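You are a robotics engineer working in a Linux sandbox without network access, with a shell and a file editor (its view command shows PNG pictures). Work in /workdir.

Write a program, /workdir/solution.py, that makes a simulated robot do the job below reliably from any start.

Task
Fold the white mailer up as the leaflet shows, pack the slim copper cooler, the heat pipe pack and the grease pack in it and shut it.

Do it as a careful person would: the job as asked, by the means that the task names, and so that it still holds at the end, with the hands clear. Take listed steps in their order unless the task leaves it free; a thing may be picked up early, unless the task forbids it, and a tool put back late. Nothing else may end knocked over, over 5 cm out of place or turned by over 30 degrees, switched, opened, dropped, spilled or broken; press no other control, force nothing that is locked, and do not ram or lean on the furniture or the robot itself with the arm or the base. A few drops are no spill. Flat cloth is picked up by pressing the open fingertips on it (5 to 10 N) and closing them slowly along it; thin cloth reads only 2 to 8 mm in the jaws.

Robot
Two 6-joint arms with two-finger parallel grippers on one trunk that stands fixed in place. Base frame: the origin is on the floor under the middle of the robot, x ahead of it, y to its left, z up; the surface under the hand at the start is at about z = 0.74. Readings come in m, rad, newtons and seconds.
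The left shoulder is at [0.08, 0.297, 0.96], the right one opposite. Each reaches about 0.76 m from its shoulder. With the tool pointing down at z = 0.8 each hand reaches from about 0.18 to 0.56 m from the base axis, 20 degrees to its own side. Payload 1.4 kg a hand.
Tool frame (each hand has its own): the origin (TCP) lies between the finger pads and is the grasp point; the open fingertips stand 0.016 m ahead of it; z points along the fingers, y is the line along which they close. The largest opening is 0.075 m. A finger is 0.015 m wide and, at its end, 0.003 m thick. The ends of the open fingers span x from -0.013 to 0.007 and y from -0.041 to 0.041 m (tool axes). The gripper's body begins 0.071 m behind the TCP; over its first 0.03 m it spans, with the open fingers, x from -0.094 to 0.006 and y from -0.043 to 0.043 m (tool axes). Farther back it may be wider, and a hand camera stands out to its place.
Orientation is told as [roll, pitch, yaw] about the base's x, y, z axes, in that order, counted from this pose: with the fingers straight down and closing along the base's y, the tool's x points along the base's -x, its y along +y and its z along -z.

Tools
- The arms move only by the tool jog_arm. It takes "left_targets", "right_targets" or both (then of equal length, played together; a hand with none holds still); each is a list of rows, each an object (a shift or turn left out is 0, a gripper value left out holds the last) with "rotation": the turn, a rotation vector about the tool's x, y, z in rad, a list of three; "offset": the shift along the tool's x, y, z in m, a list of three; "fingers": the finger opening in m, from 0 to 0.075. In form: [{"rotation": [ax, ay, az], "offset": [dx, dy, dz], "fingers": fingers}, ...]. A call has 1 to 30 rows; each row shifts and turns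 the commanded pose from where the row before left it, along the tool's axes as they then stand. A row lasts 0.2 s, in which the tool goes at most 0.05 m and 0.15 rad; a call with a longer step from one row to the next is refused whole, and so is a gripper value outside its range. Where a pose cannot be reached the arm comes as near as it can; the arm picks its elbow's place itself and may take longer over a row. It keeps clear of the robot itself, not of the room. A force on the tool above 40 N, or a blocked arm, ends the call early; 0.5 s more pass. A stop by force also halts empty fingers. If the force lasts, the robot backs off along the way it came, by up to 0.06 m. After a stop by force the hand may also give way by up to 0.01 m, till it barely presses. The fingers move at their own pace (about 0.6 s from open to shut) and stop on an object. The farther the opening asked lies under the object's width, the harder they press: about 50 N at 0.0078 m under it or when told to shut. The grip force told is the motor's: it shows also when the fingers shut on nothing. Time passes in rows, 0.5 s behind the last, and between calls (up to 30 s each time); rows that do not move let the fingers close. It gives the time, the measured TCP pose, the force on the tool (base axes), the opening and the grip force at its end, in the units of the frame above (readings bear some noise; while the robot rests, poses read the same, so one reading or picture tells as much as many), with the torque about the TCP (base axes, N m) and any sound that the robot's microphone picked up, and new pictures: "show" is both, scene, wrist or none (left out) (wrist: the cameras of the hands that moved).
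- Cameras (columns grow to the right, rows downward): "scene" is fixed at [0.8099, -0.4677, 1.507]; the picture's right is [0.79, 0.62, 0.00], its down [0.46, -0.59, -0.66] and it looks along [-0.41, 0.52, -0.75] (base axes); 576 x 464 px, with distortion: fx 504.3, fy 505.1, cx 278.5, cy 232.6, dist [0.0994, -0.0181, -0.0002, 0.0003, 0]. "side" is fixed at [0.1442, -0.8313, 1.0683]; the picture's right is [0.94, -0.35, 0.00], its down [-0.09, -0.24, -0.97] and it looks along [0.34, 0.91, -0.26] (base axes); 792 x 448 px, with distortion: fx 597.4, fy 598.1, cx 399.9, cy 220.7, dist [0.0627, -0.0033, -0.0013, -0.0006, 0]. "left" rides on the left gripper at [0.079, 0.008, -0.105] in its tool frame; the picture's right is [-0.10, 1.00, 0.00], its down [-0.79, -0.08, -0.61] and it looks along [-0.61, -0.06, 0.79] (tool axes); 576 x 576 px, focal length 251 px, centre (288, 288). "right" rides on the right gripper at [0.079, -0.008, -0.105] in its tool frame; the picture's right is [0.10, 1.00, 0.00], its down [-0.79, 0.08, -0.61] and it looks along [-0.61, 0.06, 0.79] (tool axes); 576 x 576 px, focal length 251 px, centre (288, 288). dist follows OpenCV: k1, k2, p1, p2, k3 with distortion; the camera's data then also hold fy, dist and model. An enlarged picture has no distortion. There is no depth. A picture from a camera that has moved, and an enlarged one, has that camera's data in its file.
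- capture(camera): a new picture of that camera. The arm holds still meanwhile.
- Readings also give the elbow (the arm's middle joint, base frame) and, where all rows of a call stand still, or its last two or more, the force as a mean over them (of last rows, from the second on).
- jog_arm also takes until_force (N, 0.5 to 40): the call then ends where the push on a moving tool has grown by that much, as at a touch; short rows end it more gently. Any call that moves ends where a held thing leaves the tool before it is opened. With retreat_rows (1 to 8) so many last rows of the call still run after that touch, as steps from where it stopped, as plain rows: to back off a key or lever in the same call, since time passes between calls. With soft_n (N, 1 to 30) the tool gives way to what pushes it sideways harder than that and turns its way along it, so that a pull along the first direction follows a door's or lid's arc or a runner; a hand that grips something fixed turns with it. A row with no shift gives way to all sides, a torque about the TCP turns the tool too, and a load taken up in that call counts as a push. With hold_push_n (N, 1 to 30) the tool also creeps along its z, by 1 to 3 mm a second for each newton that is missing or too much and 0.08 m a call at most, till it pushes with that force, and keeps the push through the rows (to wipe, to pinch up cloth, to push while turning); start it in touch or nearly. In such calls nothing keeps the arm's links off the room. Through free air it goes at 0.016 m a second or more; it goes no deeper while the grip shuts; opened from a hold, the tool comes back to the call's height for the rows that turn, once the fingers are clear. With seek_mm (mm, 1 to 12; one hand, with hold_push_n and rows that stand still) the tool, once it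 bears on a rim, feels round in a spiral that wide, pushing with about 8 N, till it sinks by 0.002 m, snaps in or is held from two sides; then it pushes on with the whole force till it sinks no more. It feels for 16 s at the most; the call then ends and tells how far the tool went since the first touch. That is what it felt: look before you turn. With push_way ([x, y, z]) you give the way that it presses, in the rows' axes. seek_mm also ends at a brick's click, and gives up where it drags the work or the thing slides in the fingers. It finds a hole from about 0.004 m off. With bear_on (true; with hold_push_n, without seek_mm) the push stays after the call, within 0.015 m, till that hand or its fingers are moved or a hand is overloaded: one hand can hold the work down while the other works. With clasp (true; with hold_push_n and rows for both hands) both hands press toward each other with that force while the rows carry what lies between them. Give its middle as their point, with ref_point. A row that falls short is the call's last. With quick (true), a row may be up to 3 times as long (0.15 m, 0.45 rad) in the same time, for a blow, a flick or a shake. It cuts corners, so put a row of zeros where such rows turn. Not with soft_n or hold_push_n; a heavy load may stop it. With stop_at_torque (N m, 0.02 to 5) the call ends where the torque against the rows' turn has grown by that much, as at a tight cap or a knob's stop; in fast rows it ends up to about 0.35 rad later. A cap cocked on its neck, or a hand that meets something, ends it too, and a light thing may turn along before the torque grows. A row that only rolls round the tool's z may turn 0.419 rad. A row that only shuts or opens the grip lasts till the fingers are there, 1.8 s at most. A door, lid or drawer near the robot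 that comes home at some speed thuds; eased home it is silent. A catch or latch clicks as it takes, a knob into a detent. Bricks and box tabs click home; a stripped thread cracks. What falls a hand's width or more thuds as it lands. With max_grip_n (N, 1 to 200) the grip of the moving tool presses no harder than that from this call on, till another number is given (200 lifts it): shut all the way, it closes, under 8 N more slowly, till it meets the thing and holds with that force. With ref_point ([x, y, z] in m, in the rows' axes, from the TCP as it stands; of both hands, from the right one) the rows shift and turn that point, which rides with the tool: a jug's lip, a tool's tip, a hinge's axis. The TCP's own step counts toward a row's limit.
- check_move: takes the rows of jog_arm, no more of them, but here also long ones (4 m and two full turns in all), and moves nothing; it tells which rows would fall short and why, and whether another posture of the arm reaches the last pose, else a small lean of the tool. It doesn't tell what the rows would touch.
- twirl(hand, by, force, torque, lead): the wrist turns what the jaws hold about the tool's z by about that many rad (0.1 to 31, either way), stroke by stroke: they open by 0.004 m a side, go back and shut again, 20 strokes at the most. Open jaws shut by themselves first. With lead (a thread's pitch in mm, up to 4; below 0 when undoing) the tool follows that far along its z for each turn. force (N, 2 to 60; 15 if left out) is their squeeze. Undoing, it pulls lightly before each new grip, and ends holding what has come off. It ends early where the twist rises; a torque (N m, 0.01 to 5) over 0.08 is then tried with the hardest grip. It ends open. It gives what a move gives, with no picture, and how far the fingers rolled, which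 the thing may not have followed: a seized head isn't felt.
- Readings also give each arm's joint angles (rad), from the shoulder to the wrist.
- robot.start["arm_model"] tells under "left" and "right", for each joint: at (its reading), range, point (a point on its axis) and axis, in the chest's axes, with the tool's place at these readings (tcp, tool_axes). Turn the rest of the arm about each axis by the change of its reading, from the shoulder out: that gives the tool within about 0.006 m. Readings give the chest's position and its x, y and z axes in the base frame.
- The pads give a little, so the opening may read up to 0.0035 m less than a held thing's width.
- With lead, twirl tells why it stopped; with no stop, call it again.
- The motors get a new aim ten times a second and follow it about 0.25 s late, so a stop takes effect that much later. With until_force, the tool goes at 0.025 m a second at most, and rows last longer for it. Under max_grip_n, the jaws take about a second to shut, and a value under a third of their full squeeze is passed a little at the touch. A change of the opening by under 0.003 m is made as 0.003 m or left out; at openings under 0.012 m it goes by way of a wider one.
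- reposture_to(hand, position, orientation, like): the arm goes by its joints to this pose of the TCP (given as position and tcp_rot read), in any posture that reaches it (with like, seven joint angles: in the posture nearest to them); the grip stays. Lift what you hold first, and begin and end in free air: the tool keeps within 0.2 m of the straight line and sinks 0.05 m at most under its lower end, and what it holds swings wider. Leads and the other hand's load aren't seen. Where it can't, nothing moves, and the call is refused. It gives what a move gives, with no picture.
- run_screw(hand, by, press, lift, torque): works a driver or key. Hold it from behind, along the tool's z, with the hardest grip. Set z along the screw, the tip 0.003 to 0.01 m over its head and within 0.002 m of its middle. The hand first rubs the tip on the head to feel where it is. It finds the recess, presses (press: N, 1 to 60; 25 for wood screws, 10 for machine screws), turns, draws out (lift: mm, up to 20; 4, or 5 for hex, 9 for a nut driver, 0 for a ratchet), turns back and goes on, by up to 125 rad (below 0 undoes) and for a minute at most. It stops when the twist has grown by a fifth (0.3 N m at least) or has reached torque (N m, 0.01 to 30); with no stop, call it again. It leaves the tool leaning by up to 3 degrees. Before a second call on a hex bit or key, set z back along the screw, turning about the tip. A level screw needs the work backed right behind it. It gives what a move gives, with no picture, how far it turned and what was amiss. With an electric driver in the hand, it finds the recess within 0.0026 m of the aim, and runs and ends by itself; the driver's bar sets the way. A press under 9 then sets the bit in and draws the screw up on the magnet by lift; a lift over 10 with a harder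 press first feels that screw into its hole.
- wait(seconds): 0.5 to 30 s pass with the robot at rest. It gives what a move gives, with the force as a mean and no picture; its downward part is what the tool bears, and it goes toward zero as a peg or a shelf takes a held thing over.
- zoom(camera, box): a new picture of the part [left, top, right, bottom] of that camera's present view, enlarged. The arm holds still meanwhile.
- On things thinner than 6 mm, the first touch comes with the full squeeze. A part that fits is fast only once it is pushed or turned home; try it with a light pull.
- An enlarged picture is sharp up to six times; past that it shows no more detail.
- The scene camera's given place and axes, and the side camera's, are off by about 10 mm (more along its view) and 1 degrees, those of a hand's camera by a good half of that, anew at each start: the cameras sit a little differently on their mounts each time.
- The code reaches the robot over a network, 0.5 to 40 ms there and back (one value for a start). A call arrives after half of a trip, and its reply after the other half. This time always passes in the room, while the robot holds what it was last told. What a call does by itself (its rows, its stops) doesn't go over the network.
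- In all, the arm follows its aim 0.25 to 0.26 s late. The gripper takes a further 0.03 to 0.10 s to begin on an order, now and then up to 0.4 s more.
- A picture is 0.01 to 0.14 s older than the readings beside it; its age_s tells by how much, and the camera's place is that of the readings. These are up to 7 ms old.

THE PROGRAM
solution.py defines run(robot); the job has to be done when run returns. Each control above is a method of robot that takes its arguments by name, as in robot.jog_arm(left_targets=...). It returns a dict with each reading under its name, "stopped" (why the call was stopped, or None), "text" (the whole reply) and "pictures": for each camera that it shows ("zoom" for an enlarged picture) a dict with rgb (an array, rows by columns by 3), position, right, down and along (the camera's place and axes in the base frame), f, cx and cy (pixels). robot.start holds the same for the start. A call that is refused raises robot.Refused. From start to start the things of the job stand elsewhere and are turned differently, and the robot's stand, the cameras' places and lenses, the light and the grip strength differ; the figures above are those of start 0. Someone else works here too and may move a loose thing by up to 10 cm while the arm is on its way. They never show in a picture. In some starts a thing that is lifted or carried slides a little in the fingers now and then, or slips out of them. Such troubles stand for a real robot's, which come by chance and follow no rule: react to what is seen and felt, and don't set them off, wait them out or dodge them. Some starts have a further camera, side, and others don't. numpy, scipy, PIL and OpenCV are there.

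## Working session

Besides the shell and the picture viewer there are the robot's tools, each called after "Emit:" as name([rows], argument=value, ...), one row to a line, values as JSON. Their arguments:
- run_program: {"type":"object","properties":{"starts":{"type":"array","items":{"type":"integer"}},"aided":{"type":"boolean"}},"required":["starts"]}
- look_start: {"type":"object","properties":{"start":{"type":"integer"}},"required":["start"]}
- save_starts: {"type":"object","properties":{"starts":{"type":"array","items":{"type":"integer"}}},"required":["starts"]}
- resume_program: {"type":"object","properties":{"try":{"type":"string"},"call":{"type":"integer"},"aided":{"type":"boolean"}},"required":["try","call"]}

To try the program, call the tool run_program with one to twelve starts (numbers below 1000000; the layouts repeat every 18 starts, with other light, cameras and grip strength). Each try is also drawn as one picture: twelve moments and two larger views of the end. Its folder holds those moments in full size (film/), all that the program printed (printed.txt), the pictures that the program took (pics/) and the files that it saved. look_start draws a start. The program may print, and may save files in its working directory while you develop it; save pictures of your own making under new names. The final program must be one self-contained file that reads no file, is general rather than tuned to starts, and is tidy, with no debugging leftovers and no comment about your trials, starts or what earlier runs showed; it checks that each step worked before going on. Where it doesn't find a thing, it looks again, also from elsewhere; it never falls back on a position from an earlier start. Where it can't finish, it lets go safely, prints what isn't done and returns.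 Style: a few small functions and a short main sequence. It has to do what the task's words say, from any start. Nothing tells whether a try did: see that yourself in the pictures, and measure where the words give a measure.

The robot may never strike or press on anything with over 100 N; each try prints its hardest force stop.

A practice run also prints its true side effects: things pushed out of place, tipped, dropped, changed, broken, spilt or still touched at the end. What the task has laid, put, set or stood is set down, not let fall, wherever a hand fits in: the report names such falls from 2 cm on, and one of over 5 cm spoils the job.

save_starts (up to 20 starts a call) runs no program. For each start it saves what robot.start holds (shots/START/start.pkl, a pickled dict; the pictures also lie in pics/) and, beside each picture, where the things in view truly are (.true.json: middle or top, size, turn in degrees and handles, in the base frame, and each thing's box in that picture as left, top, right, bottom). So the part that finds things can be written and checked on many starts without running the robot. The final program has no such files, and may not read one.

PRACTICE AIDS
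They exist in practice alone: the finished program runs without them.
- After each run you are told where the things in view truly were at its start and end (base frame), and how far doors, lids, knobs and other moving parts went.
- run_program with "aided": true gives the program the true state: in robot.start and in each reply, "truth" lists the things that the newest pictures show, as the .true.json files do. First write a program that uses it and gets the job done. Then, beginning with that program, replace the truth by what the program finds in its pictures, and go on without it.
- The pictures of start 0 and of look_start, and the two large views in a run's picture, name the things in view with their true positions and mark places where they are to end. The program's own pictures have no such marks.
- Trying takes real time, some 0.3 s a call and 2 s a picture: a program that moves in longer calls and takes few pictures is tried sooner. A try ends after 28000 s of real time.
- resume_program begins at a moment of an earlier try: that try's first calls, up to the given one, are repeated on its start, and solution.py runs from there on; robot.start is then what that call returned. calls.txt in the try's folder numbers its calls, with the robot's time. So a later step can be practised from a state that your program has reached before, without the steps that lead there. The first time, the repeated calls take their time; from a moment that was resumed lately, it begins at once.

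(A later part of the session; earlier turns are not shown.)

```bash
cd /workdir; wc -l dev/*.py; cat dev/final.py
```

```text
    20 dev/an_cal.py
    40 dev/an_cal2.py
    39 dev/an_cal3.py
    45 dev/blank.py
    31 dev/cal4.py
   192 dev/core.py
   119 dev/ctl.py
   121 dev/devh.py
    84 dev/dv.py
   850 dev/final.py
     6 dev/fk.py
    35 dev/geo.py
    17 dev/gshape.py
    20 dev/house.py
    25 dev/items.py
   146 dev/job.py
    31 dev/kin.py
    52 dev/lib0.py
    15 dev/main.py
    11 dev/mont.py
    46 dev/plan.py
    16 dev/rect.py
   147 dev/see.py
   181 dev/steps.py
    10 dev/stiff.py
     4 dev/survey0.py
    39 dev/t_cal.py
    12 dev/t_cmp.py
     7 dev/t_e.py
    11 dev/t_it.py
    13 dev/t_it2.py
    34 dev/t_loc.py
     9 dev/t_map.py
    12 dev/t_plan.py
     5 dev/t_prep.py
    16 dev/t_scan.py
    10 dev/t_tip.py
    15 dev/top.py
    21 dev/top2.py
  2507 total
"""Folds the white mailer, packs the cooler, the heat pipe pack and the grease pack in it and shuts it.

Lengths are in mm, forces in N, folds and leans in degrees. The table frame has x to the robot's right, y ahead of it
and z above the table top. The mailer's frame lies under the middle of its base, with y toward the lid. A place is
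(x, y, turn in rad). Hands, and the sides of the mailer, are numbered 1 (right) and -1 (left).
"""
from collections import namedtuple
from itertools import product

import cv2
import numpy as np
from scipy.spatial.transform import Rotation

X, Y, UP = np.eye(3)
HANDS = (1, -1)
FROM_BASE = np.array([-Y, X, UP])
TABLE_HEIGHT = 740


class Trouble(Exception):
    """A step did not work out."""


# ---------------------------------------------------------------------------------------------------------- geometry

def sin(degrees):
    return np.sin(np.radians(degrees))


def cos(degrees):
    return np.cos(np.radians(degrees))


def length(vectors):
    return np.linalg.norm(vectors, axis=-1)


def unit(vector):
    return np.array(vector, float) / length(vector)


def wrapped(angle):
    return (angle + np.pi) % (2 * np.pi) - np.pi


def turn(vector):
    return cv2.Rodrigues(np.array(vector, float))[0]


def turn_of(matrix):
    return Rotation.from_matrix(matrix).as_rotvec()


def from_base(points):
    return np.array(points) @ FROM_BASE.T * 1e3 - TABLE_HEIGHT * UP


def posed(points, place):
    return points @ turn(place[2] * UP).T + [place[0], place[1], 0]


def gap(points, others):
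    return length(points[:, None, :2] - others[:, :2]).min()


def grid(centre, half, cell, z=0):
    spans = [middle + np.arange(-reach, reach + cell / 2, cell) for middle, reach in zip(centre, half)]
    return np.stack(np.meshgrid(*spans, [z], indexing='ij'), -1)[:, :, 0].astype(float)


# -------------------------------------------------------------------------------------------------------- the mailer

Panel = namedtuple('Panel', 'parent hinge out outline')


def make_panels():
    """The panels of the flat blank, each with the panel it hangs on, a point of that crease and the way out of it."""
    def whole(half):
        return half + [(-x, y) for x, y in half[::-1] if x]

    front = [(90.5, -56.5), (90.5, -124), (10.5, -124), (9.1, -118.7), (5.3, -114.9), (0, -113.5)]
    flap = [(77.7, 234), (77.7, 274), (75, 284.5), (67.3, 292.3), (56.7, 295.3)]
    ear = [(90, 59.5), (139, 59.5), (142.7, 63), (142.7, 105.7), (117.5, 119.7), (90, 122)]
    inner = [(168.2, 53.5), (234.5, 50.5), (234.5, 40), (238, 38), (238, 21), (234.5, 19)]
    wing = [(82, 125.5), (91, 128), (101, 133), (111.5, 141), (124, 153), (141, 173), (141, 206.5), (82.7, 227)]
    panels = {'base': Panel(None, (0, 0), (0, 1), whole([(93.3, -56.5), (93.3, 56.5)])),
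              'front': Panel('base', (0, -56.5), (0, -1), whole(front)),
              'back': Panel('base', (0, 56.5), (0, 1), whole([(90.5, 56.5), (90.5, 124.5)])),
              'lid': Panel('back', (0, 124.5), (0, 1), whole([(82.7, 124.5), (82.7, 234)])),
              'flap': Panel('lid', (0, 234), (0, 1), whole(flap))}
    for side in HANDS:
        for name, parent, outline in (
                ('front ear', 'front', [(x, -y) for x, y in ear]),
                ('back ear', 'back', ear),
                ('outer', 'base', [(93.3, -57.8), (161.3, -57.8), (161.3, 57.8), (93.3, 57.8)]),
                ('top', ('outer', side), [(161.3, -53.7), (168.2, -53.5), (168.2, 53.5), (161.3, 53.7)]),
                ('inner', ('top', side), [(x, -y) for x, y in inner] + inner[::-1]),
                ('wing', 'lid', wing)):
            outline = [(side * x, y) for x, y in outline]
            panels[name, side] = Panel(parent, (outline[0][0], 0), (side, 0), outline)
    return panels


def make_panel_map():
    """The panel's number at each mm of the flat blank."""
    numbers = np.full((440, 490), -1, np.int32)
    for number, panel in enumerate(PANELS.values()):
        cv2.fillPoly(numbers, [np.round(panel.outline + MAP_ORIGIN).astype(np.int32)], number)
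    return numbers


def make_edges():
    """Points along all edges of the flat blank: their panels, the points and the edges' directions."""
    rows = []
    for number, panel in enumerate(PANELS.values()):
        for a, b in zip(np.array(panel.outline), np.roll(panel.outline, -1, 0)):
            count = int(length(b - a) / 7)
            rows += [[number, *(a + (b - a) * (i + .5) / count), 0, *unit(b - a), 0] for i in range(count)]
    rows = np.array(rows)
    return rows[:, 0].astype(int), rows[:, 1:4], rows[:, 4:]


CARD = 3
MAP_ORIGIN = np.array([245, 135])
PANELS = make_panels()
NAMES = list(PANELS)
PANEL_MAP = make_panel_map()
EDGE_PANEL, EDGE_POINT, EDGE_WAY = make_edges()


def panel_at(points):
    column, row = [np.clip(points[..., i] + MAP_ORIGIN[i] + .5, 0, PANEL_MAP.shape[1 - i] - 1) for i in (0, 1)]
    return PANEL_MAP[row.astype(int), column.astype(int)]


class Mailer:
    """Where the mailer is and how far each crease is folded; mailer[name] is a panel's fold."""

    def __init__(self):
        self.place = np.array([0, 400, 0.])
        self.folds = np.zeros(len(NAMES))
        self.doubts = np.array([6. * (name != 'base') for name in NAMES])

    def __getitem__(self, name):
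        return self.folds[NAMES.index(name)]

    def __setitem__(self, name, fold):
        self.folds[NAMES.index(name)] = fold

    def lock(self, *names):
        for name in names:
            self[name] = 90
            self.doubts[NAMES.index(name)] = 1

    def frames(self):
        """For each panel, the rotation and shift from the flat blank to the table frame."""
        frames = {'base': (turn(self.place[2] * UP), np.r_[self.place[:2], 0])}
        for (name, panel), fold in list(zip(PANELS.items(), self.folds))[1:]:
            axes, origin = frames[panel.parent]
            hinge = np.r_[panel.hinge, CARD / 2]
            bend = turn(np.radians(fold) * np.array([panel.out[1], -panel.out[0], 0]))
            frames[name] = axes @ bend, origin + axes @ (hinge - bend @ hinge)
        return [np.array(part) for part in zip(*frames.values())]

    def folded(self, points, panels):
        axes, origins = self.frames()
        return np.einsum('nij,nj->ni', axes[panels], points) + origins[panels]

    def hit(self, eye, rays):
        """Which of the rays from the eye meet a panel."""
        met = np.zeros(rays.shape[:-1], bool)
        for number, (axes, origin) in enumerate(zip(*self.frames())):
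            start, ways = (eye - origin) @ axes, rays @ axes
            reach = (CARD * (start[2] > CARD / 2) - start[2]) / (ways[..., 2:] + 1e-12)
            met |= (reach[..., 0] > 0) & (panel_at(start + reach * ways) == number)
        return met


# ---------------------------------------------------------------------------------------------------------- the arms

JOINTS = [0, 1, 3, 4, 5, 6]
DEAD_BAND = np.radians([.35, 1.3, .9, 1.2, 1.1, 1.0])
STIFFNESS = np.array([80, 70, 70, 23, 16.5, 20]) * 1e3
LIMIT_MARGINS = np.radians([3, 3, 3, 7, 5, 4])[:, None] * [1, -1]
WRIST_SAG = 7.5e-5 * np.array([0, 0, 0, 1, 1, 0])
GRIPPER_MIDDLE = np.array([-44, 0, -90])
# The errors of an arm: its joints' zeros, its base's shift and tilt, its camera's shift and turn.
ERROR_SPREAD = np.r_[np.radians([1, 1, 1, 4, 2, 2]), 15, 15, 15, .01, .01, 8, 8, 8, .02, .02, .02]

# A pose puts the fingertip that is `finger` off the tool's middle at the point, pushing there with the force.
Pose = namedtuple('Pose', 'point axes grip finger force', defaults=(0, 0, np.zeros(3)))
Waypoint = namedtuple('Waypoint', 'joints bend grip')


def tool_axes(wrist, camera):
    """The tool's axes with the wrist and the hand's camera toward these directions."""
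    z = -unit(wrist)
    x = unit(camera - z * (z @ camera))
    return np.stack([x, np.cross(z, x), z], 1)


def astride(out, camera, lean, tilt=0):
    """Tool axes with the jaws along `out`, the wrist tilted to the camera's side and then leaning outward."""
    return turn(np.radians(lean) * np.cross(UP, out)) @ tool_axes(UP * cos(tilt) + camera * sin(tilt), camera)


def fingertip(finger):
    return np.array([1, finger, 16.])


def outer_finger(axes, out, grip):
    return np.sign(axes[:, 1] @ out) * grip / 2


def raised(pose, z):
    return pose._replace(point=np.r_[pose.point[:2], z], force=np.zeros(3))


def shifted(pose, by):
    return pose._replace(point=pose.point + by, force=np.zeros(3))


def drawn_back(pose, by):
    return shifted(pose, -by * pose.axes[:, 2])


def gripping(pose, grip):
    return pose._replace(grip=grip)


class Arm:
    """One arm: its kinematics, its last readings, where it should be (goal) and what its motors are told (aim)."""

    def __init__(self, name, start):
        model, chest, picture = start['arm_model'][name], np.array(start['chest position']), start['pictures'][name]
        self.name = name
        self.home = np.array(model['at'])[JOINTS]
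        self.limits = np.array(model['range'])[JOINTS] + LIMIT_MARGINS
        self.pivots = from_base(np.array(model['point'])[JOINTS] + chest)
        self.spindles = np.array([FROM_BASE @ unit(axis) for axis in np.array(model['axis'])[JOINTS]])
        self.tool = from_base(model['tcp'] + chest), FROM_BASE @ turn(turn_of(np.array(model['tool_axes']).T))
        self.error = np.zeros(len(ERROR_SPREAD))
        self.read(start)
        self.relax()
        self.aim, self.grip = self.joints, self.width
        tcp, axes = self.chain(self.joints)[:2]
        camera = FROM_BASE @ np.stack([picture['right'], picture['down'], picture['along']], 1)
        self.mount = axes.T @ (from_base(picture['position']) - tcp), turn(turn_of(axes.T @ camera))

    def read(self, reply):
        self.joints = np.array(reply[f'{self.name}_joint angles'])[JOINTS]
        self.width = reply[f'{self.name}_grip_width'] * 1e3
        self.moment = FROM_BASE @ reply[f'{self.name}_moment'] * 1e3

    def relax(self):
        self.goal, self.bend, self.lead, self.push = self.joints, np.zeros(6), np.zeros(6), np.zeros(3)

    def camera(self):
        return self.mount[0] + self.error[11:14], self.mount[1] @ turn(self.error[14:])

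    def chain(self, joints):
        """The TCP, the tool's axes, and the joints' pivots and spindles, as the robot itself reckons them."""
        axes, origin, pivots, spindles = np.eye(3), np.zeros(3), [], []
        for pivot, spindle, angle in zip(self.pivots, self.spindles, joints - self.home):
            pivots.append(axes @ pivot + origin)
            spindles.append(axes @ spindle)
            bend = turn(spindle * angle)
            axes, origin = axes @ bend, origin + axes @ (pivot - bend @ pivot)
        return axes @ self.tool[0] + origin, axes @ self.tool[1], np.array(pivots), np.array(spindles)

    def levers(self, joints, point):
        """How a point of the tool moves with each joint."""
        tcp, axes, pivots, spindles = self.chain(joints)
        return np.cross(spindles, tcp + axes @ point - pivots)

    def true(self, joints):
        """The TCP and the tool's axes as they truly stand at these joint readings."""
        sag = WRIST_SAG * (self.levers(joints, GRIPPER_MIDDLE) @ -UP)
        tcp, axes = self.chain(joints + self.error[:6] + sag)[:2]
        tilt = turn([*self.error[9:11], 0])
        return tilt @ (tcp - self.pivots[0]) + self.pivots[0] + self.error[6:9], tilt @ axes

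    def solve(self, tcp, axes, joints):
        """The joints, near these, that bring the tool to the pose, and by how much they miss it."""
        for _ in range(40):
            at, facing = self.true(joints)
            miss = np.r_[tcp - at, 150 * turn_of(axes @ facing.T)]
            if miss @ miss < .002:
                break
            slopes = np.vstack([self.levers(joints, np.zeros(3)).T, 150 * self.chain(joints)[3].T])
            step = slopes.T @ np.linalg.solve(slopes @ slopes.T + 20 * np.eye(6), miss)
            joints = np.clip(joints + step * min(1, .4 / abs(step).max()), *self.limits.T)
        return joints, length(miss)

    def posture(self, tcp, axes):
        """As solve, for the elbow-up posture."""
        way, found = tcp - 200 * axes[:, 2] - self.pivots[0], []
        for roll in (0, 1.5, -1.5):
            found.append(self.solve(tcp, axes, np.array([np.arctan2(-way[0], way[1]), .24, 1.4, 1, 1.57, roll])))
            if found[-1][1] < .5:
                break
        return min(found, key=lambda result: result[1])

    def aims_for(self, path):
        """Aims and grips that lead the joints along the path, ahead by their dead band and their bend under load."""
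        aims = []
        for joints, bend, grip in path:
            self.lead = np.clip(self.lead + (joints + bend - self.goal - self.bend) / .003, -1, 1)
            self.goal, self.bend = joints, bend
            aims.append((joints + bend + DEAD_BAND * self.lead, grip))
        return aims

    def correction(self):
        """An aim that takes the joints, stuck by friction, the rest of the way to their goal."""
        error, ahead = self.goal - self.joints, self.aim - self.joints
        onward = np.where(error * ahead > 0, self.aim + error, self.goal + .85 * DEAD_BAND * np.sign(error))
        return [(np.where(abs(error) < .0015, self.joints + .7 * ahead, onward), self.grip)]

    def stride(self, start, end):
        """The shift and the turn, in the tool's axes, from one aim to another."""
        (tcp, axes), (to, facing) = self.chain(start)[:2], self.chain(end)[:2]
        return axes.T @ (to - tcp), turn_of(axes.T @ facing)

    def row_counts(self, aims):
        strides = [self.stride(start, end) for (start, _), (end, _) in zip([(self.aim, 0)] + aims, aims)]
        return [1 + int(max(length(shift) / 47, length(spin) / .142)) for shift, spin in strides]

    def divided(self, aims, counts):
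        return [(start + (end - start) * (i + 1) / count, grip)
                for (start, _), (end, grip), count in zip([(self.aim, 0)] + aims, aims, counts) for i in range(count)]

    def rows(self, aims):
        rows = []
        for (start, before), (end, grip) in zip([(self.aim, self.grip)] + aims, aims):
            shift, spin = self.stride(start, end)
< truncated lines 377-598 >
..., view.arm.mount).astype(int) - 40:
        patch = cv2.resize(still[top:top + 90, left:left + 80], None, fx=8, fy=8, interpolation=cv2.INTER_CUBIC)
        dark = patch < (np.median(patch[:320]) + np.percentile(patch, 2)) / 2
        _, blobs, stats, _ = cv2.connectedComponentsWithStats(dark.astype('u1'))
        rows, columns = np.nonzero(blobs == 1 + stats[1:, cv2.CC_STAT_AREA].argmax())
        found.append([left - .5 + (columns[rows < rows.min() + 12].mean() + .5) / 8, top - .5 + rows.min() / 8])
    return lambda: (view.pixels(OPEN_TIPS, view.arm.camera()) - found).ravel()


def descend(terms, unknowns):
    """One robust Gauss-Newton step, changing the unknown arrays in place.

    terms: (function for the misses, their scale, their outlier limit, arrays they depend on);
    unknowns: (array, its expected values, their spread).
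    """
    knobs = [(array, i, mean[i], spread[i]) for array, mean, spread in unknowns for i in np.flatnonzero(spread)]
    curvature = np.eye(len(knobs))
    gradient = np.array([(array[i] - mean) / spread for array, i, mean, spread in knobs])
    for misses, scale, limit, arrays in terms:
        now = misses()
        slopes = np.zeros((len(now), len(knobs)))
        for column, (array, i, _, spread) in enumerate(knobs):
            if any(array is other for other in arrays):
                array[i] += spread * 1e-4
                slopes[:, column] = (misses() - now) * 1e4
                array[i] -= spread * 1e-4
        weighted = slopes.T / (scale * (1 + (now / limit) ** 2)) ** 2
        curvature += weighted @ slopes
        gradient += weighted @ now
    for (array, i, _, spread), step in zip(knobs, np.linalg.solve(curvature, gradient)):
        array[i] -= step * spread


def fit(mailer, views, reaches, folds=False, tips=()):
    """Fits the mailer's place to the views, if asked its folds too, and the errors of the arms in (arm, tip misses).

    Gives, for each view, the number of outline points that were found right where the model has them.
    """
    unknowns = [(mailer.place, mailer.place.copy(), [30, 30, .2]),
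                (mailer.folds, mailer.folds.copy(), mailer.doubts * folds)]
    unknowns += [(arm.error, 0 * ERROR_SPREAD, ERROR_SPREAD) for arm, _ in tips]
    unknowns += [(view.slip, 0 * SLIP_SPREAD, SLIP_SPREAD) for view in views]
    for reach in reaches:
        terms = [(view.outline(mailer, reach), max(1, reach / 3), max(1.5, reach / 2),
                  [mailer.place, mailer.folds, view.arm.error, view.slip]) for view in views]
        for _ in range(2):
            descend(terms + [(misses, .2, 30, [arm.error]) for arm, misses in tips], unknowns)
    return np.array([(abs(term[0]()) < 1.5).sum() for term in terms])


def evidence(view, table, pixels, floor):
    """How card-like the pixels are; off the bare mat, where other pale things stand, only green counts."""
    card = sample(view.card * view.clear, pixels)
    return np.where(table.is_bare(floor), card, np.minimum(card, 0)) if table else card


def search(mailer, views, table, turns):
    """The place on the whole table where the mailer's present shape, turned by one of the angles, fits best."""
    around, pairs, results = grid(mailer.place[:2], (312, 312), CELL), [], []
    for view in views:
        eye = view.pose()[0]
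        inside = mailer.hit(eye, around - eye).astype('f4')
        ring = cv2.dilate(inside, np.ones((15, 15))) - inside
        pairs.append((evidence(view, table, view.pixels(GRID), GRID), inside / inside.sum() - ring / ring.sum()))
    for angle in turns:
        spin = cv2.getRotationMatrix2D((len(around) // 2,) * 2, angle, 1)
        score = sum(cv2.filter2D(seen, -1, cv2.warpAffine(shape, spin, shape.shape), borderType=cv2.BORDER_CONSTANT)
                    for seen, shape in pairs)
        x, y, _ = GRID[np.unravel_index(score.argmax(), score.shape)]
        results.append((score.max(), x, y, wrapped(mailer.place[2] + np.radians(angle))))
    return max(results)[1:]


def locate(mailer, views, table, turns):
    """Fits the mailer's place from several guesses and keeps the one that the views bear out best."""
    guesses = [mailer.place + [x, y, 0] for x, y in ((0, 0), (0, -14), (0, 14))]
    results = []
    for guess in guesses + [search(mailer, views, table, turns)]:
        mailer.place[:] = guess
        results.append((fit(mailer, views, (20, 10, 5)).sum(), *mailer.place))
    mailer.place[:] = max(results)[1:]


def scan(mailer, views, table, ranges):
    """Changes the named folds to those in their ranges whose silhouette fits clearly better; tells whether it did."""
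    pixels, rays = grid((287, 200), (285, 198), 5)[..., :2], []
    for view in views:
        eye, ways = view.rays(pixels)
        floor = eye + ways * eye[2] / np.maximum(-ways[..., 2:], 1e-3)
        rays.append((eye, ways, evidence(view, table, pixels, floor)))

    def score(folds):
        for name, fold in zip(ranges, folds):
            mailer[name] = fold
        return sum(card[mailer.hit(eye, ways)].sum() for eye, ways, card in rays)

    expected = tuple(mailer[name] for name in ranges)
    best = max([expected, *product(*ranges.values())], key=lambda folds: score(folds) + 25 * (folds is expected))
    score(best)
    return best is not expected


def from_above(views, feature, points, depth=0):
    """A feature of the pictures, laid on level points and averaged over the views; near and steep ones count most."""
    total = weights = 0
    for view in views:
        image, pixels, way = feature(view), view.pixels(points), view.pose()[0] - points
        weight = sample(view.clear, pixels) * (300 * way[..., 2] / length(way) ** 2) ** 3
        total += weight * np.minimum(sample(image, pixels), sample(image, view.pixels(points - depth * UP)))
        weights += weight
    return (total / (weights + 1e-7)).astype('f4')


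# An item's tint rises from 0 to 1 with its red and blue, as reckoned against those of the mat.
Item = namedtuple('Item', 'name size label tint')
ITEMS = [Item('slim copper cooler', (80, 50), None, lambda red, blue: (red - blue - .35) / .35),
         Item('heat pipe pack', (120, 36), (96, 29), lambda red, blue: (blue - .22) / .2),
         Item('grease pack', (100, 28), (76, 22), lambda red, blue: (-red - blue - .15) / .2)]
ITEM_HEIGHT = 16


def oblong(size, angle, cell):
    points = abs(grid((0, 0), (70, 70), cell) @ turn(np.radians(angle) * UP))[..., :2]
    return np.clip((np.divide(size, 2) - points) / cell + .5, 0, 1).prod(2).astype('f4')


def item_maps(item, views, points):
    """How much each point looks like the item's inside and like its border, and the sizes that these two end at."""
    def tint(view):
        return np.clip(item.tint(view.hue[..., 0], view.hue[..., 1]), 0, 1)

    if item.label:
        label = from_above(views, lambda view: np.maximum(view.card, 0) * (1 - tint(view)), points)
        return label, from_above(views, tint, points), (item.label, item.size)
    fins = from_above(views, lambda view: np.maximum(tint(view), view.card / 2), points - 2 * UP, ITEM_HEIGHT - 3)
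    return fins, 1 - fins, (item.size, np.add(item.size, 16))


def find_item(item, views, centre=(0, 470), half=(600, 250), top=ITEM_HEIGHT):
    """The score and the place of the oblong whose inside and border best have the item's colours."""
    angles = np.arange(0, 180, 10)
    for cell in (3.5, 1):
        points, results = grid(centre, np.add(half, 70), cell, top), []
        inside, border, sizes = item_maps(item, views, points)
        for angle in angles:
            core, whole = [oblong(size, angle, cell) for size in sizes]
            score = (cv2.matchTemplate(inside, core / core.sum(), cv2.TM_CCORR)
                     * cv2.matchTemplate(border, (whole - core) / (whole - core).sum(), cv2.TM_CCORR))
            row, column = np.add(np.unravel_index(score.argmax(), score.shape), len(core) // 2)
            results.append((score.max(), angle, *points[row, column, :2]))
        score, angle, *centre = max(results)
        half, angles = (7, 7), angle + np.arange(-9, 10, 1.5)
    return score, np.array([*centre, np.radians(angle)])


def item_outline(item, place):
    return posed(np.array(list(product(np.linspace(-.5, .5, 13), (-.5, 0, .5), [0]))) * [*item.size, 0], place)


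class Table:
    """The table's near edge, and the room between its other edges and the things that stand on it."""

    def __init__(self, views, mailer, items):
        card, eye = from_above(views, lambda view: view.card, GRID), 1e5 * UP
        loose = cv2.dilate(mailer.hit(eye, GRID - eye).astype('u1'), np.ones((5, 5)))
        for item, place in items.items():
            cv2.polylines(loose, [cells(item_outline(item, place))[:, ::-1].astype(np.int32)], True, 1, 16)
        strip = (loose == 0) & (abs(GRID[..., 0]) < 330)
        self.edge = GRID[0, np.argmax(((card < -.6) & strip).sum(0) > .65 * strip.sum(0)), 1] - CELL
        blocked = ((card > 0) & (loose == 0) & (GRID[..., 1] > self.edge + 70)).astype('u1')
        blocked = cv2.morphologyEx(blocked, cv2.MORPH_OPEN, np.ones((9, 9)))
        self.free = cv2.distanceTransform(1 - blocked, cv2.DIST_L2, 5) * CELL

    def room(self, points):
        return self.free[tuple(np.moveaxis(cells(points), -1, 0))]

    def is_bare(self, points):
        near = (abs(points[..., :2] - [0, 400]) < [520, 400]).all(-1)
        return near & (self.room(points) > 8) & (points[..., 1] > self.edge + 8)

    def working_place(self):
        """A place within easy reach: the base on the table, the flap off the leaflet, no edge on the table's edge."""
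        def cost(y):
            room = self.room(EDGE_POINT + y * Y).min()
            return abs(y - 364) + 9 * np.maximum([self.edge + 76 - y, 8 - room, 14 - abs(y - 126 - self.edge)], 0).sum()

        return np.array([0., min(range(342, 402, 2), key=cost), 0])


# ----------------------------------------------------------------------------------------------------- looking about

# Looks of the right hand, mirrored for the left: the fingertip's x, y and z, then lean, tilt and roll.
WIDE_LOOKS = [(130, 290, 240, 0, 2, 0), (150, 400, 245, 0, 25, 0), (380, 420, 230, 10, 25, 0),
              (380, 290, 240, 10, 5, 0)]
NEAR_LOOKS = [(240, 350, 100, 0, 0, 0), (220, 400, 130, -15, 15, 0), (100, 450, 110, 5, 40, 0),
              (150, 400, 90, 40, 10, 0), (120, 300, 100, 50, -10, 0), (150, 290, 110, 15, 12, 80),
              (130, 390, 150, 25, 25, 90), (120, 400, 180, 25, 10, -40)]
BLANK_LOOKS = [(125, 320, 200, 0, 5, 0), (200, 350, 150, 25, 10, 85)]
BOX_LOOKS = [(110, 420, 275, 18, 15, 85), (230, 350, 170, 30, 10, 85), (135, 320, 230, 0, 15, 0)]
ALL_ROUND = range(0, 360, 6)
# Balls that enclose the gripper and its camera (tool axes), and the near top corner of the robot's cross beam (y, z).
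HULL = np.array([[85, 0, -108], [-75, 35, -80], [-75, -35, -80], [-44, 0, -150], [-44, 0, -220], [-15, 30, -30],
                 [-15, -30, -30]])
HULL_RADII = np.array([30, 25, 25, 35, 45, 22, 22])
BEAM = np.array([172, 110])


def look_pose(hand, x, y, z, lean, tilt, roll):
    return Pose(np.array([hand * x, y, z]), astride(hand * X, -Y, lean, tilt) @ turn(-hand * np.radians(roll) * UP), 75)


class Job(Hands):
    """The hands, with what is known of the table, the mailer and the items."""

    def __init__(self, robot):
        super().__init__(robot)
        self.mailer, self.items, self.table, self.work_place = Mailer(), {}, None, None

    def in_table_frame(self):
        self.frame = np.zeros(3)

    def in_mailer_frame(self):
        self.frame = self.mailer.place

    def look(self, hands):
        self.wait(.5)
        arms = [self.arms[hand] for hand in hands]
        return [View(arm, self.robot.capture(camera=arm.name)['pictures'][arm.name]) for arm in arms]

    def rise(self, hands=HANDS):
        low = {hand: [raised(self.here(hand), 105)] for hand in hands if self.here(hand).point[2] < 90}
        if low:
            self.move(low, 30)

    def tour(self, looks, hands=HANDS):
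        frame, views = self.frame, []
        self.in_table_frame()
        self.rise(hands)
        for look in looks:
            self.swing({hand: [look_pose(hand, *look)] for hand in hands})
            views += self.look(hands)
        self.frame = frame
        return views

    def withdraw(self):
        """Lets go of the mailer and takes both hands out of it, up and to the sides."""
        self.in_table_frame()
        poses = {hand: gripping(self.here(hand), min(75, self.arms[hand].width + 20)) for hand in HANDS}
        self.move({hand: [pose] * 3 for hand, pose in poses.items()}, max_grip_n=200)
        for hand, pose in poses.items():
            if pose.point[2] < 200:
                self.move({hand: [drawn_back(shifted(pose, 8 * UP), 70)]}, 15)
            self.swing({hand: [look_pose(hand, *WIDE_LOOKS[3])]})
        self.in_mailer_frame()

    def can_take(self, hand, *poses):
        """Whether the arm reaches the poses, clear of the beam, the mailer and what else stands on the table."""
        card = self.mailer.folded(EDGE_POINT, EDGE_PANEL)
        for tcp, axes in map(self.target, poses):
            hull = HULL @ axes.T + tcp
            room = np.min([length(np.maximum(hull[:, 1:] - BEAM, 0)), self.table.room(hull) + hull[:, 2] / 3,
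                           length(hull[:, None] - card).min(1)], 0)
            if (room <= HULL_RADII).any() or self.arms[hand].posture(tcp, axes)[1] >= .5:
                return False
        return True


def survey(job):
    """Finds the flat blank, the items and the table, and from the blank's outline how the arms truly stand."""
    for _ in range(3):
        views = job.tour(WIDE_LOOKS + NEAR_LOOKS)
        wide = views[:2 * len(WIDE_LOOKS)]
        tips = [(arm, fingertip_misses([view for view in views if view.arm is arm])) for arm in job.arms.values()]
        job.mailer.place[:] = search(job.mailer, wide, None, ALL_ROUND)
        fit(job.mailer, wide, (40, 30, 20, 10), tips=tips)
        if np.median(fit(job.mailer, views, (30, 20, 12, 7, 4, 3), tips=tips)) > 70:
            job.items = {item: find_item(item, wide)[1] for item in ITEMS}
            job.table = Table(wide, job.mailer, job.items)
            return
    raise Trouble('the mailer was not found')


def inspect(job, ranges=None, hands=HANDS):
    """Looks where the mailer is and how it is folded; folds that may be far from the expected come with a range."""
    mailer = job.mailer
    for looks in (BOX_LOOKS if mailer['outer', -1] > 60 else BLANK_LOOKS, WIDE_LOOKS):
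        views = job.tour(looks, hands)
        turns = range(-48, 49, 6) if mailer['back'] > 30 else ALL_ROUND
        locate(mailer, views, job.table, turns)
        if ranges and scan(mailer, views, job.table, ranges):
            locate(mailer, views, job.table, turns)
        if fit(mailer, views, (14, 9, 6, 4, 3), folds=True).mean() > 40:
            return
    raise Trouble('the mailer was lost from sight')
```

```bash
cd /workdir; sed -n 375,600p dev/final.py
```

```text
        counts = np.max([self.arms[hand].row_counts(steps) for hand, steps in aims.items()], 0)
        aims = {self.arms[hand]: self.arms[hand].divided(steps, counts) for hand, steps in aims.items()}
        for first in range(0, counts.sum(), 30):
            batch = {arm: steps[first:first + 30] for arm, steps in aims.items()}
            rows = {f'{arm.name}_targets': arm.rows(steps) for arm, steps in batch.items()}
            verdict = self.robot.check_move(**rows)['text']
            if 'every row' not in verdict:
                for arm in aims:
                    arm.relax()
                raise Trouble(verdict)
            stop = self.take(self.robot.jog_arm(**rows, **options))
            for arm, steps in batch.items():
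                arm.aim, arm.grip = steps[-1]
            if stop:
                self.after_stop(stop, aims)
                return False
        return True

    def after_stop(self, stop, moving):
        """A stop leaves both arms aimed where they stand. After a harmless one the resting arm takes up its push."""
        resting = {hand: [(arm.aim, arm.grip)] for hand, arm in self.arms.items() if arm not in moving}
        for arm in self.arms.values():
            arm.aim = arm.joints
        for arm in moving:
            arm.relax()
            arm.grip = -1
        if 'left the tool' not in stop:
            raise Trouble(stop)
        if resting:
            self.send(resting)

    def play(self, paths, settle, **options):
        count = max(map(len, paths.values())) + 1
        paths = {hand: path + path[-1:] * (count - len(path)) for hand, path in paths.items()}
        arms = {hand: self.arms[hand] for hand in paths}
        while not self.send({hand: arms[hand].aims_for(path) for hand, path in paths.items()}, **options):
            off = sum(length([step.joints - arms[hand].joints for step in path]) for hand, path in paths.items())
            paths = {hand: path[min(off.argmin() + 1, len(path) - 1):] for hand, path in paths.items()}
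        for _ in range(settle):
            if any(length(arm.true(arm.joints)[0] - arm.true(arm.goal)[0]) > .8 for arm in arms.values()):
                self.send({hand: arm.correction() for hand, arm in arms.items()})

    def line(self, arm, poses, step):
        joints, (tcp, axes), path = arm.goal, arm.true(arm.goal), []
        for pose in poses:
            (to, facing), tip = self.target(pose), fingertip(pose.finger)
            start, end, spin = tcp + axes @ tip, to + facing @ tip, turn_of(axes.T @ facing)
            push, arm.push = arm.push, self.heading() @ pose.force
            rows = max(1, length(end - start) / step, length(arm.push - push) / 6, length(spin) / min(.12, step / 150))
            for share in np.linspace(0, 1, 1 + int(np.ceil(rows)))[1:]:
                now = axes @ turn(spin * share)
                joints = arm.solve(start + (end - start) * share - now @ tip, now, joints)[0]
                bend = arm.levers(joints, tip) @ (push + (arm.push - push) * share) / STIFFNESS
                path.append(Waypoint(joints, bend, pose.grip))
            tcp, axes = to, facing
        return path

    def move(self, poses, step=20, settle=0, **options):
        """Takes the fingertips along straight lines, by so many mm a row."""
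        self.play({hand: self.line(self.arms[hand], stops, step) for hand, stops in poses.items()}, settle, **options)

    def arc(self, arm, poses):
        start, path, arm.push = arm.goal, [], np.zeros(3)
        for pose in poses:
            end = arm.posture(*self.target(pose))[0]
            shift, spin = arm.stride(start, end)
            rows = 1 + int(max(length(shift) / 38, length(spin) / .125, abs(end - start).max() / .13))
            path += [Waypoint(joints, np.zeros(6), pose.grip) for joints in np.linspace(start, end, rows + 1)[1:]]
            start = end
        return path

    def swing(self, poses, settle=0):
        """Takes the hands through free air by their joints."""
        self.play({hand: self.arc(self.arms[hand], stops) for hand, stops in poses.items()}, settle)

    def lacking(self, hand, pose, loose):
        """The further force that would bring the fingertip to its point, leaving out the loose direction."""
        arm, keep = self.arms[hand], np.eye(3) - np.outer(loose, loose)
        levers = arm.levers(arm.joints, fingertip(pose.finger)) @ self.heading() @ keep
        give = levers.T @ (levers / STIFFNESS[:, None]) + 1.5 * np.eye(3)
        return np.linalg.solve(give, keep @ (pose.point - self.here(hand, pose.finger).point))

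    def track(self, stages, step=10, gain=.9, loose=np.zeros(3)):
        """Moves through stages of poses under load, making up for what the joints give; returns the added forces."""
        extra = {hand: np.zeros(3) for hand in HANDS}
        for stage in stages:
            self.move({hand: [pose._replace(force=pose.force + extra[hand]) for pose in poses]
                       for hand, poses in stage.items()}, step)
            for hand, poses in stage.items():
                lack = self.lacking(hand, poses[-1], UP if poses[-1].force[2] <= -8 else loose)
                extra[hand] = np.clip(extra[hand] + gain * lack, -8, 8)
        return extra


# ------------------------------------------------------------------------------------------------------------ seeing

CELL = 4
GRID = grid((0, 448), (660, 448), CELL)
SLIP_SPREAD = np.r_[[.7] * 3, [.003] * 3]
OPEN_TIPS = np.array([[5.5, -39, 15.5], [5.5, 39, 15.5]])


def sample(image, pixels):
    values = cv2.remap(image, pixels.astype('f4').reshape(len(pixels), -1, 2), None, cv2.INTER_LINEAR)
    return values.reshape(pixels.shape[:-1] + image.shape[2:])


def cells(points):
    index = np.round((points[..., :2] - GRID[0, 0, :2]) / CELL).astype(int)
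    return np.clip(index, 0, np.array(GRID.shape[:2]) - 1)


class View:
    """A picture of a hand's camera. `card` runs from -1 on the green mat to 1 on card; `clear` is 0 on the gripper."""

    def __init__(self, arm, picture):
        self.arm, self.joints, self.slip = arm, arm.joints, np.zeros(6)
        self.focal, self.centre = picture['f'], np.array([picture['cx'], picture['cy']]) - .5
        self.rgb = cv2.GaussianBlur(picture['rgb'].astype('f4'), (0, 0), .6)
        self.pale, bright = self.rgb.min(2), self.rgb.max(2)
        logs = np.log(cv2.GaussianBlur(self.rgb, (0, 0), .8) + 4)
        hue = logs[..., [0, 2]] - logs[..., 1:2]
        green, lit = -hue.mean(2), bright > 55
        on_mat = lit & (green > .07)
        mat = np.median(hue[on_mat], 0) if on_mat.mean() > .02 else np.array([-.25, -.1])
        level = -mat.mean()
        self.hue = (hue - mat).astype('f4')
        self.card = (np.clip((.012 + .42 * level - green) / (.2 * level), -1, 1) * lit).astype('f4')
        self.clear = cv2.erode((cv2.blur(bright, (5, 5)) > 75).astype('f4'), np.ones((5, 5)))
        self.clear[:235], self.clear[400:] = 1, 0

    def pose(self):
        (tcp, axes), (eye, facing) = self.arm.true(self.joints), self.arm.camera()
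        return tcp + axes @ eye + self.slip[:3], axes @ facing @ turn(self.slip[3:])

    def pixels(self, points, pose=None):
        eye, facing = pose or self.pose()
        ways = (points - eye) @ facing
        return self.centre + self.focal * ways[..., :2] / np.maximum(ways[..., 2:], 1e-3)

    def rays(self, pixels):
        eye, facing = self.pose()
        return eye, np.concatenate([(pixels - self.centre) / self.focal, np.ones_like(pixels[..., :1])], -1) @ facing.T

    def silhouette(self, mailer, reach):
        """The model's edge points that lie against the background: points, panels, pixels and outward normals."""
        axes, origins = mailer.frames()
        faces_up = np.einsum('ni,ni->n', self.pose()[0] - origins, axes[:, :, 2]) > CARD / 2
        points = EDGE_POINT + CARD * UP * faces_up[EDGE_PANEL, None]
        pixels = self.pixels(mailer.folded(points, EDGE_PANEL))
        normals = (self.pixels(mailer.folded(points + EDGE_WAY, EDGE_PANEL)) - pixels)[:, ::-1] * [1, -1]
        normals /= length(normals)[:, None] + 1e-9
        probes = np.array([-reach / 2 - 5, -3, 3, reach / 2 + 5])
        well_behind, behind, ahead, well_ahead = mailer.hit(
            *self.rays(pixels[:, None] + probes[:, None] * normals[:, None])).T
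        normals[ahead] *= -1
        free = (behind & ~ahead & ~well_ahead) | (ahead & ~behind & ~well_behind)
        free &= (abs(pixels - self.centre) < self.centre - 5).all(1)
        return points[free], EDGE_PANEL[free], pixels[free], normals[free]

    def outline(self, mailer, reach):
        """Pairs the silhouette with card-to-mat edges within reach; gives the function for their misses in pixels."""
        points, panels, pixels, normals = self.silhouette(mailer, reach)
        if not len(points):
            return lambda: np.zeros(0)
        steps, each = np.arange(-reach - 3, reach + 3.1, .5), np.arange(len(points))
        lines = pixels[:, None] + steps[:, None] * normals[:, None]
        pale, card = sample(self.pale, lines), sample(self.card, lines)
        drop = pale[:, 4:-8] - pale[:, 8:-4]
        score = drop * (card[:, :-12] > 0) * (card[:, 12:] < 0)
        best = np.clip(score.argmax(1), 1, drop.shape[1] - 2)
        before, peak, after = [drop[each, best + i] for i in (-1, 0, 1)]
        fine = np.clip(.5 * (before - after) / np.minimum(before - 2 * peak + after, -1e-6), -1, 1)
        seen = pixels + (steps[best + 6] + fine / 2)[:, None] * normals
        points, panels, seen, normals = [part[score[each, best] > 12] for part in (points, panels, seen, normals)]
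        return lambda: ((self.pixels(mailer.folded(points, panels)) - seen) * normals).sum(1)


def fingertip_misses(views):
    """Finds the open fingertips, which stay put from picture to picture; gives the function for their misses."""
    view, found = views[0], []
    still = np.percentile([each.rgb.mean(2) for each in views], 90, axis=0).astype('f4')
    for left, top in view.pixels(OPEN_TIPS, view.arm.mount).astype(int) - 40:
        patch = cv2.resize(still[top:top + 90, left:left + 80], None, fx=8, fy=8, interpolation=cv2.INTER_CUBIC)
        dark = patch < (np.median(patch[:320]) + np.percentile(patch, 2)) / 2
        _, blobs, stats, _ = cv2.connectedComponentsWithStats(dark.astype('u1'))
        rows, columns = np.nonzero(blobs == 1 + stats[1:, cv2.CC_STAT_AREA].argmax())
        found.append([left - .5 + (columns[rows < rows.min() + 12].mean() + .5) / 8, top - .5 + rows.min() / 8])
    return lambda: (view.pixels(OPEN_TIPS, view.arm.camera()) - found).ravel()


def descend(terms, unknowns):
    """One robust Gauss-Newton step, changing the unknown arrays in place.

    terms: (function for the misses, their scale, their outlier limit, arrays they depend on);
    unknowns: (array, its expected values, their spread).
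    """
    knobs = [(array, i, mean[i], spread[i]) for array, mean, spread in unknowns for i in np.flatnonzero(spread)]
    curvature = np.eye(len(knobs))
    gradient = np.array([(array[i] - mean) / spread for array, i, mean, spread in knobs])
    for misses, scale, limit, arrays in terms:
        now = misses()
        slopes = np.zeros((len(now), len(knobs)))
        for column, (array, i, _, spread) in enumerate(knobs):
            if any(array is other for other in arrays):
                array[i] += spread * 1e-4
                slopes[:, column] = (misses() - now) * 1e4
                array[i] -= spread * 1e-4
        weighted = slopes.T / (scale * (1 + (now / limit) ** 2)) ** 2
        curvature += weighted @ slopes
        gradient += weighted @ now
    for (array, i, _, spread), step in zip(knobs, np.linalg.solve(curvature, gradient)):
        array[i] -= step * spread


def fit(mailer, views, reaches, folds=False, tips=()):
    """Fits the mailer's place to the views, if asked its folds too, and the errors of the arms in (arm, tip misses).

    Gives, for each view, the number of outline points that were found right where the model has them.
    """
    unknowns = [(mailer.place, mailer.place.copy(), [30, 30, .2]),
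                (mailer.folds, mailer.folds.copy(), mailer.doubts * folds)]
    unknowns += [(arm.error, 0 * ERROR_SPREAD, ERROR_SPREAD) for arm, _ in tips]
    unknowns += [(view.slip, 0 * SLIP_SPREAD, SLIP_SPREAD) for view in views]
    for reach in reaches:
        terms = [(view.outline(mailer, reach), max(1, reach / 3), max(1.5, reach / 2),
```

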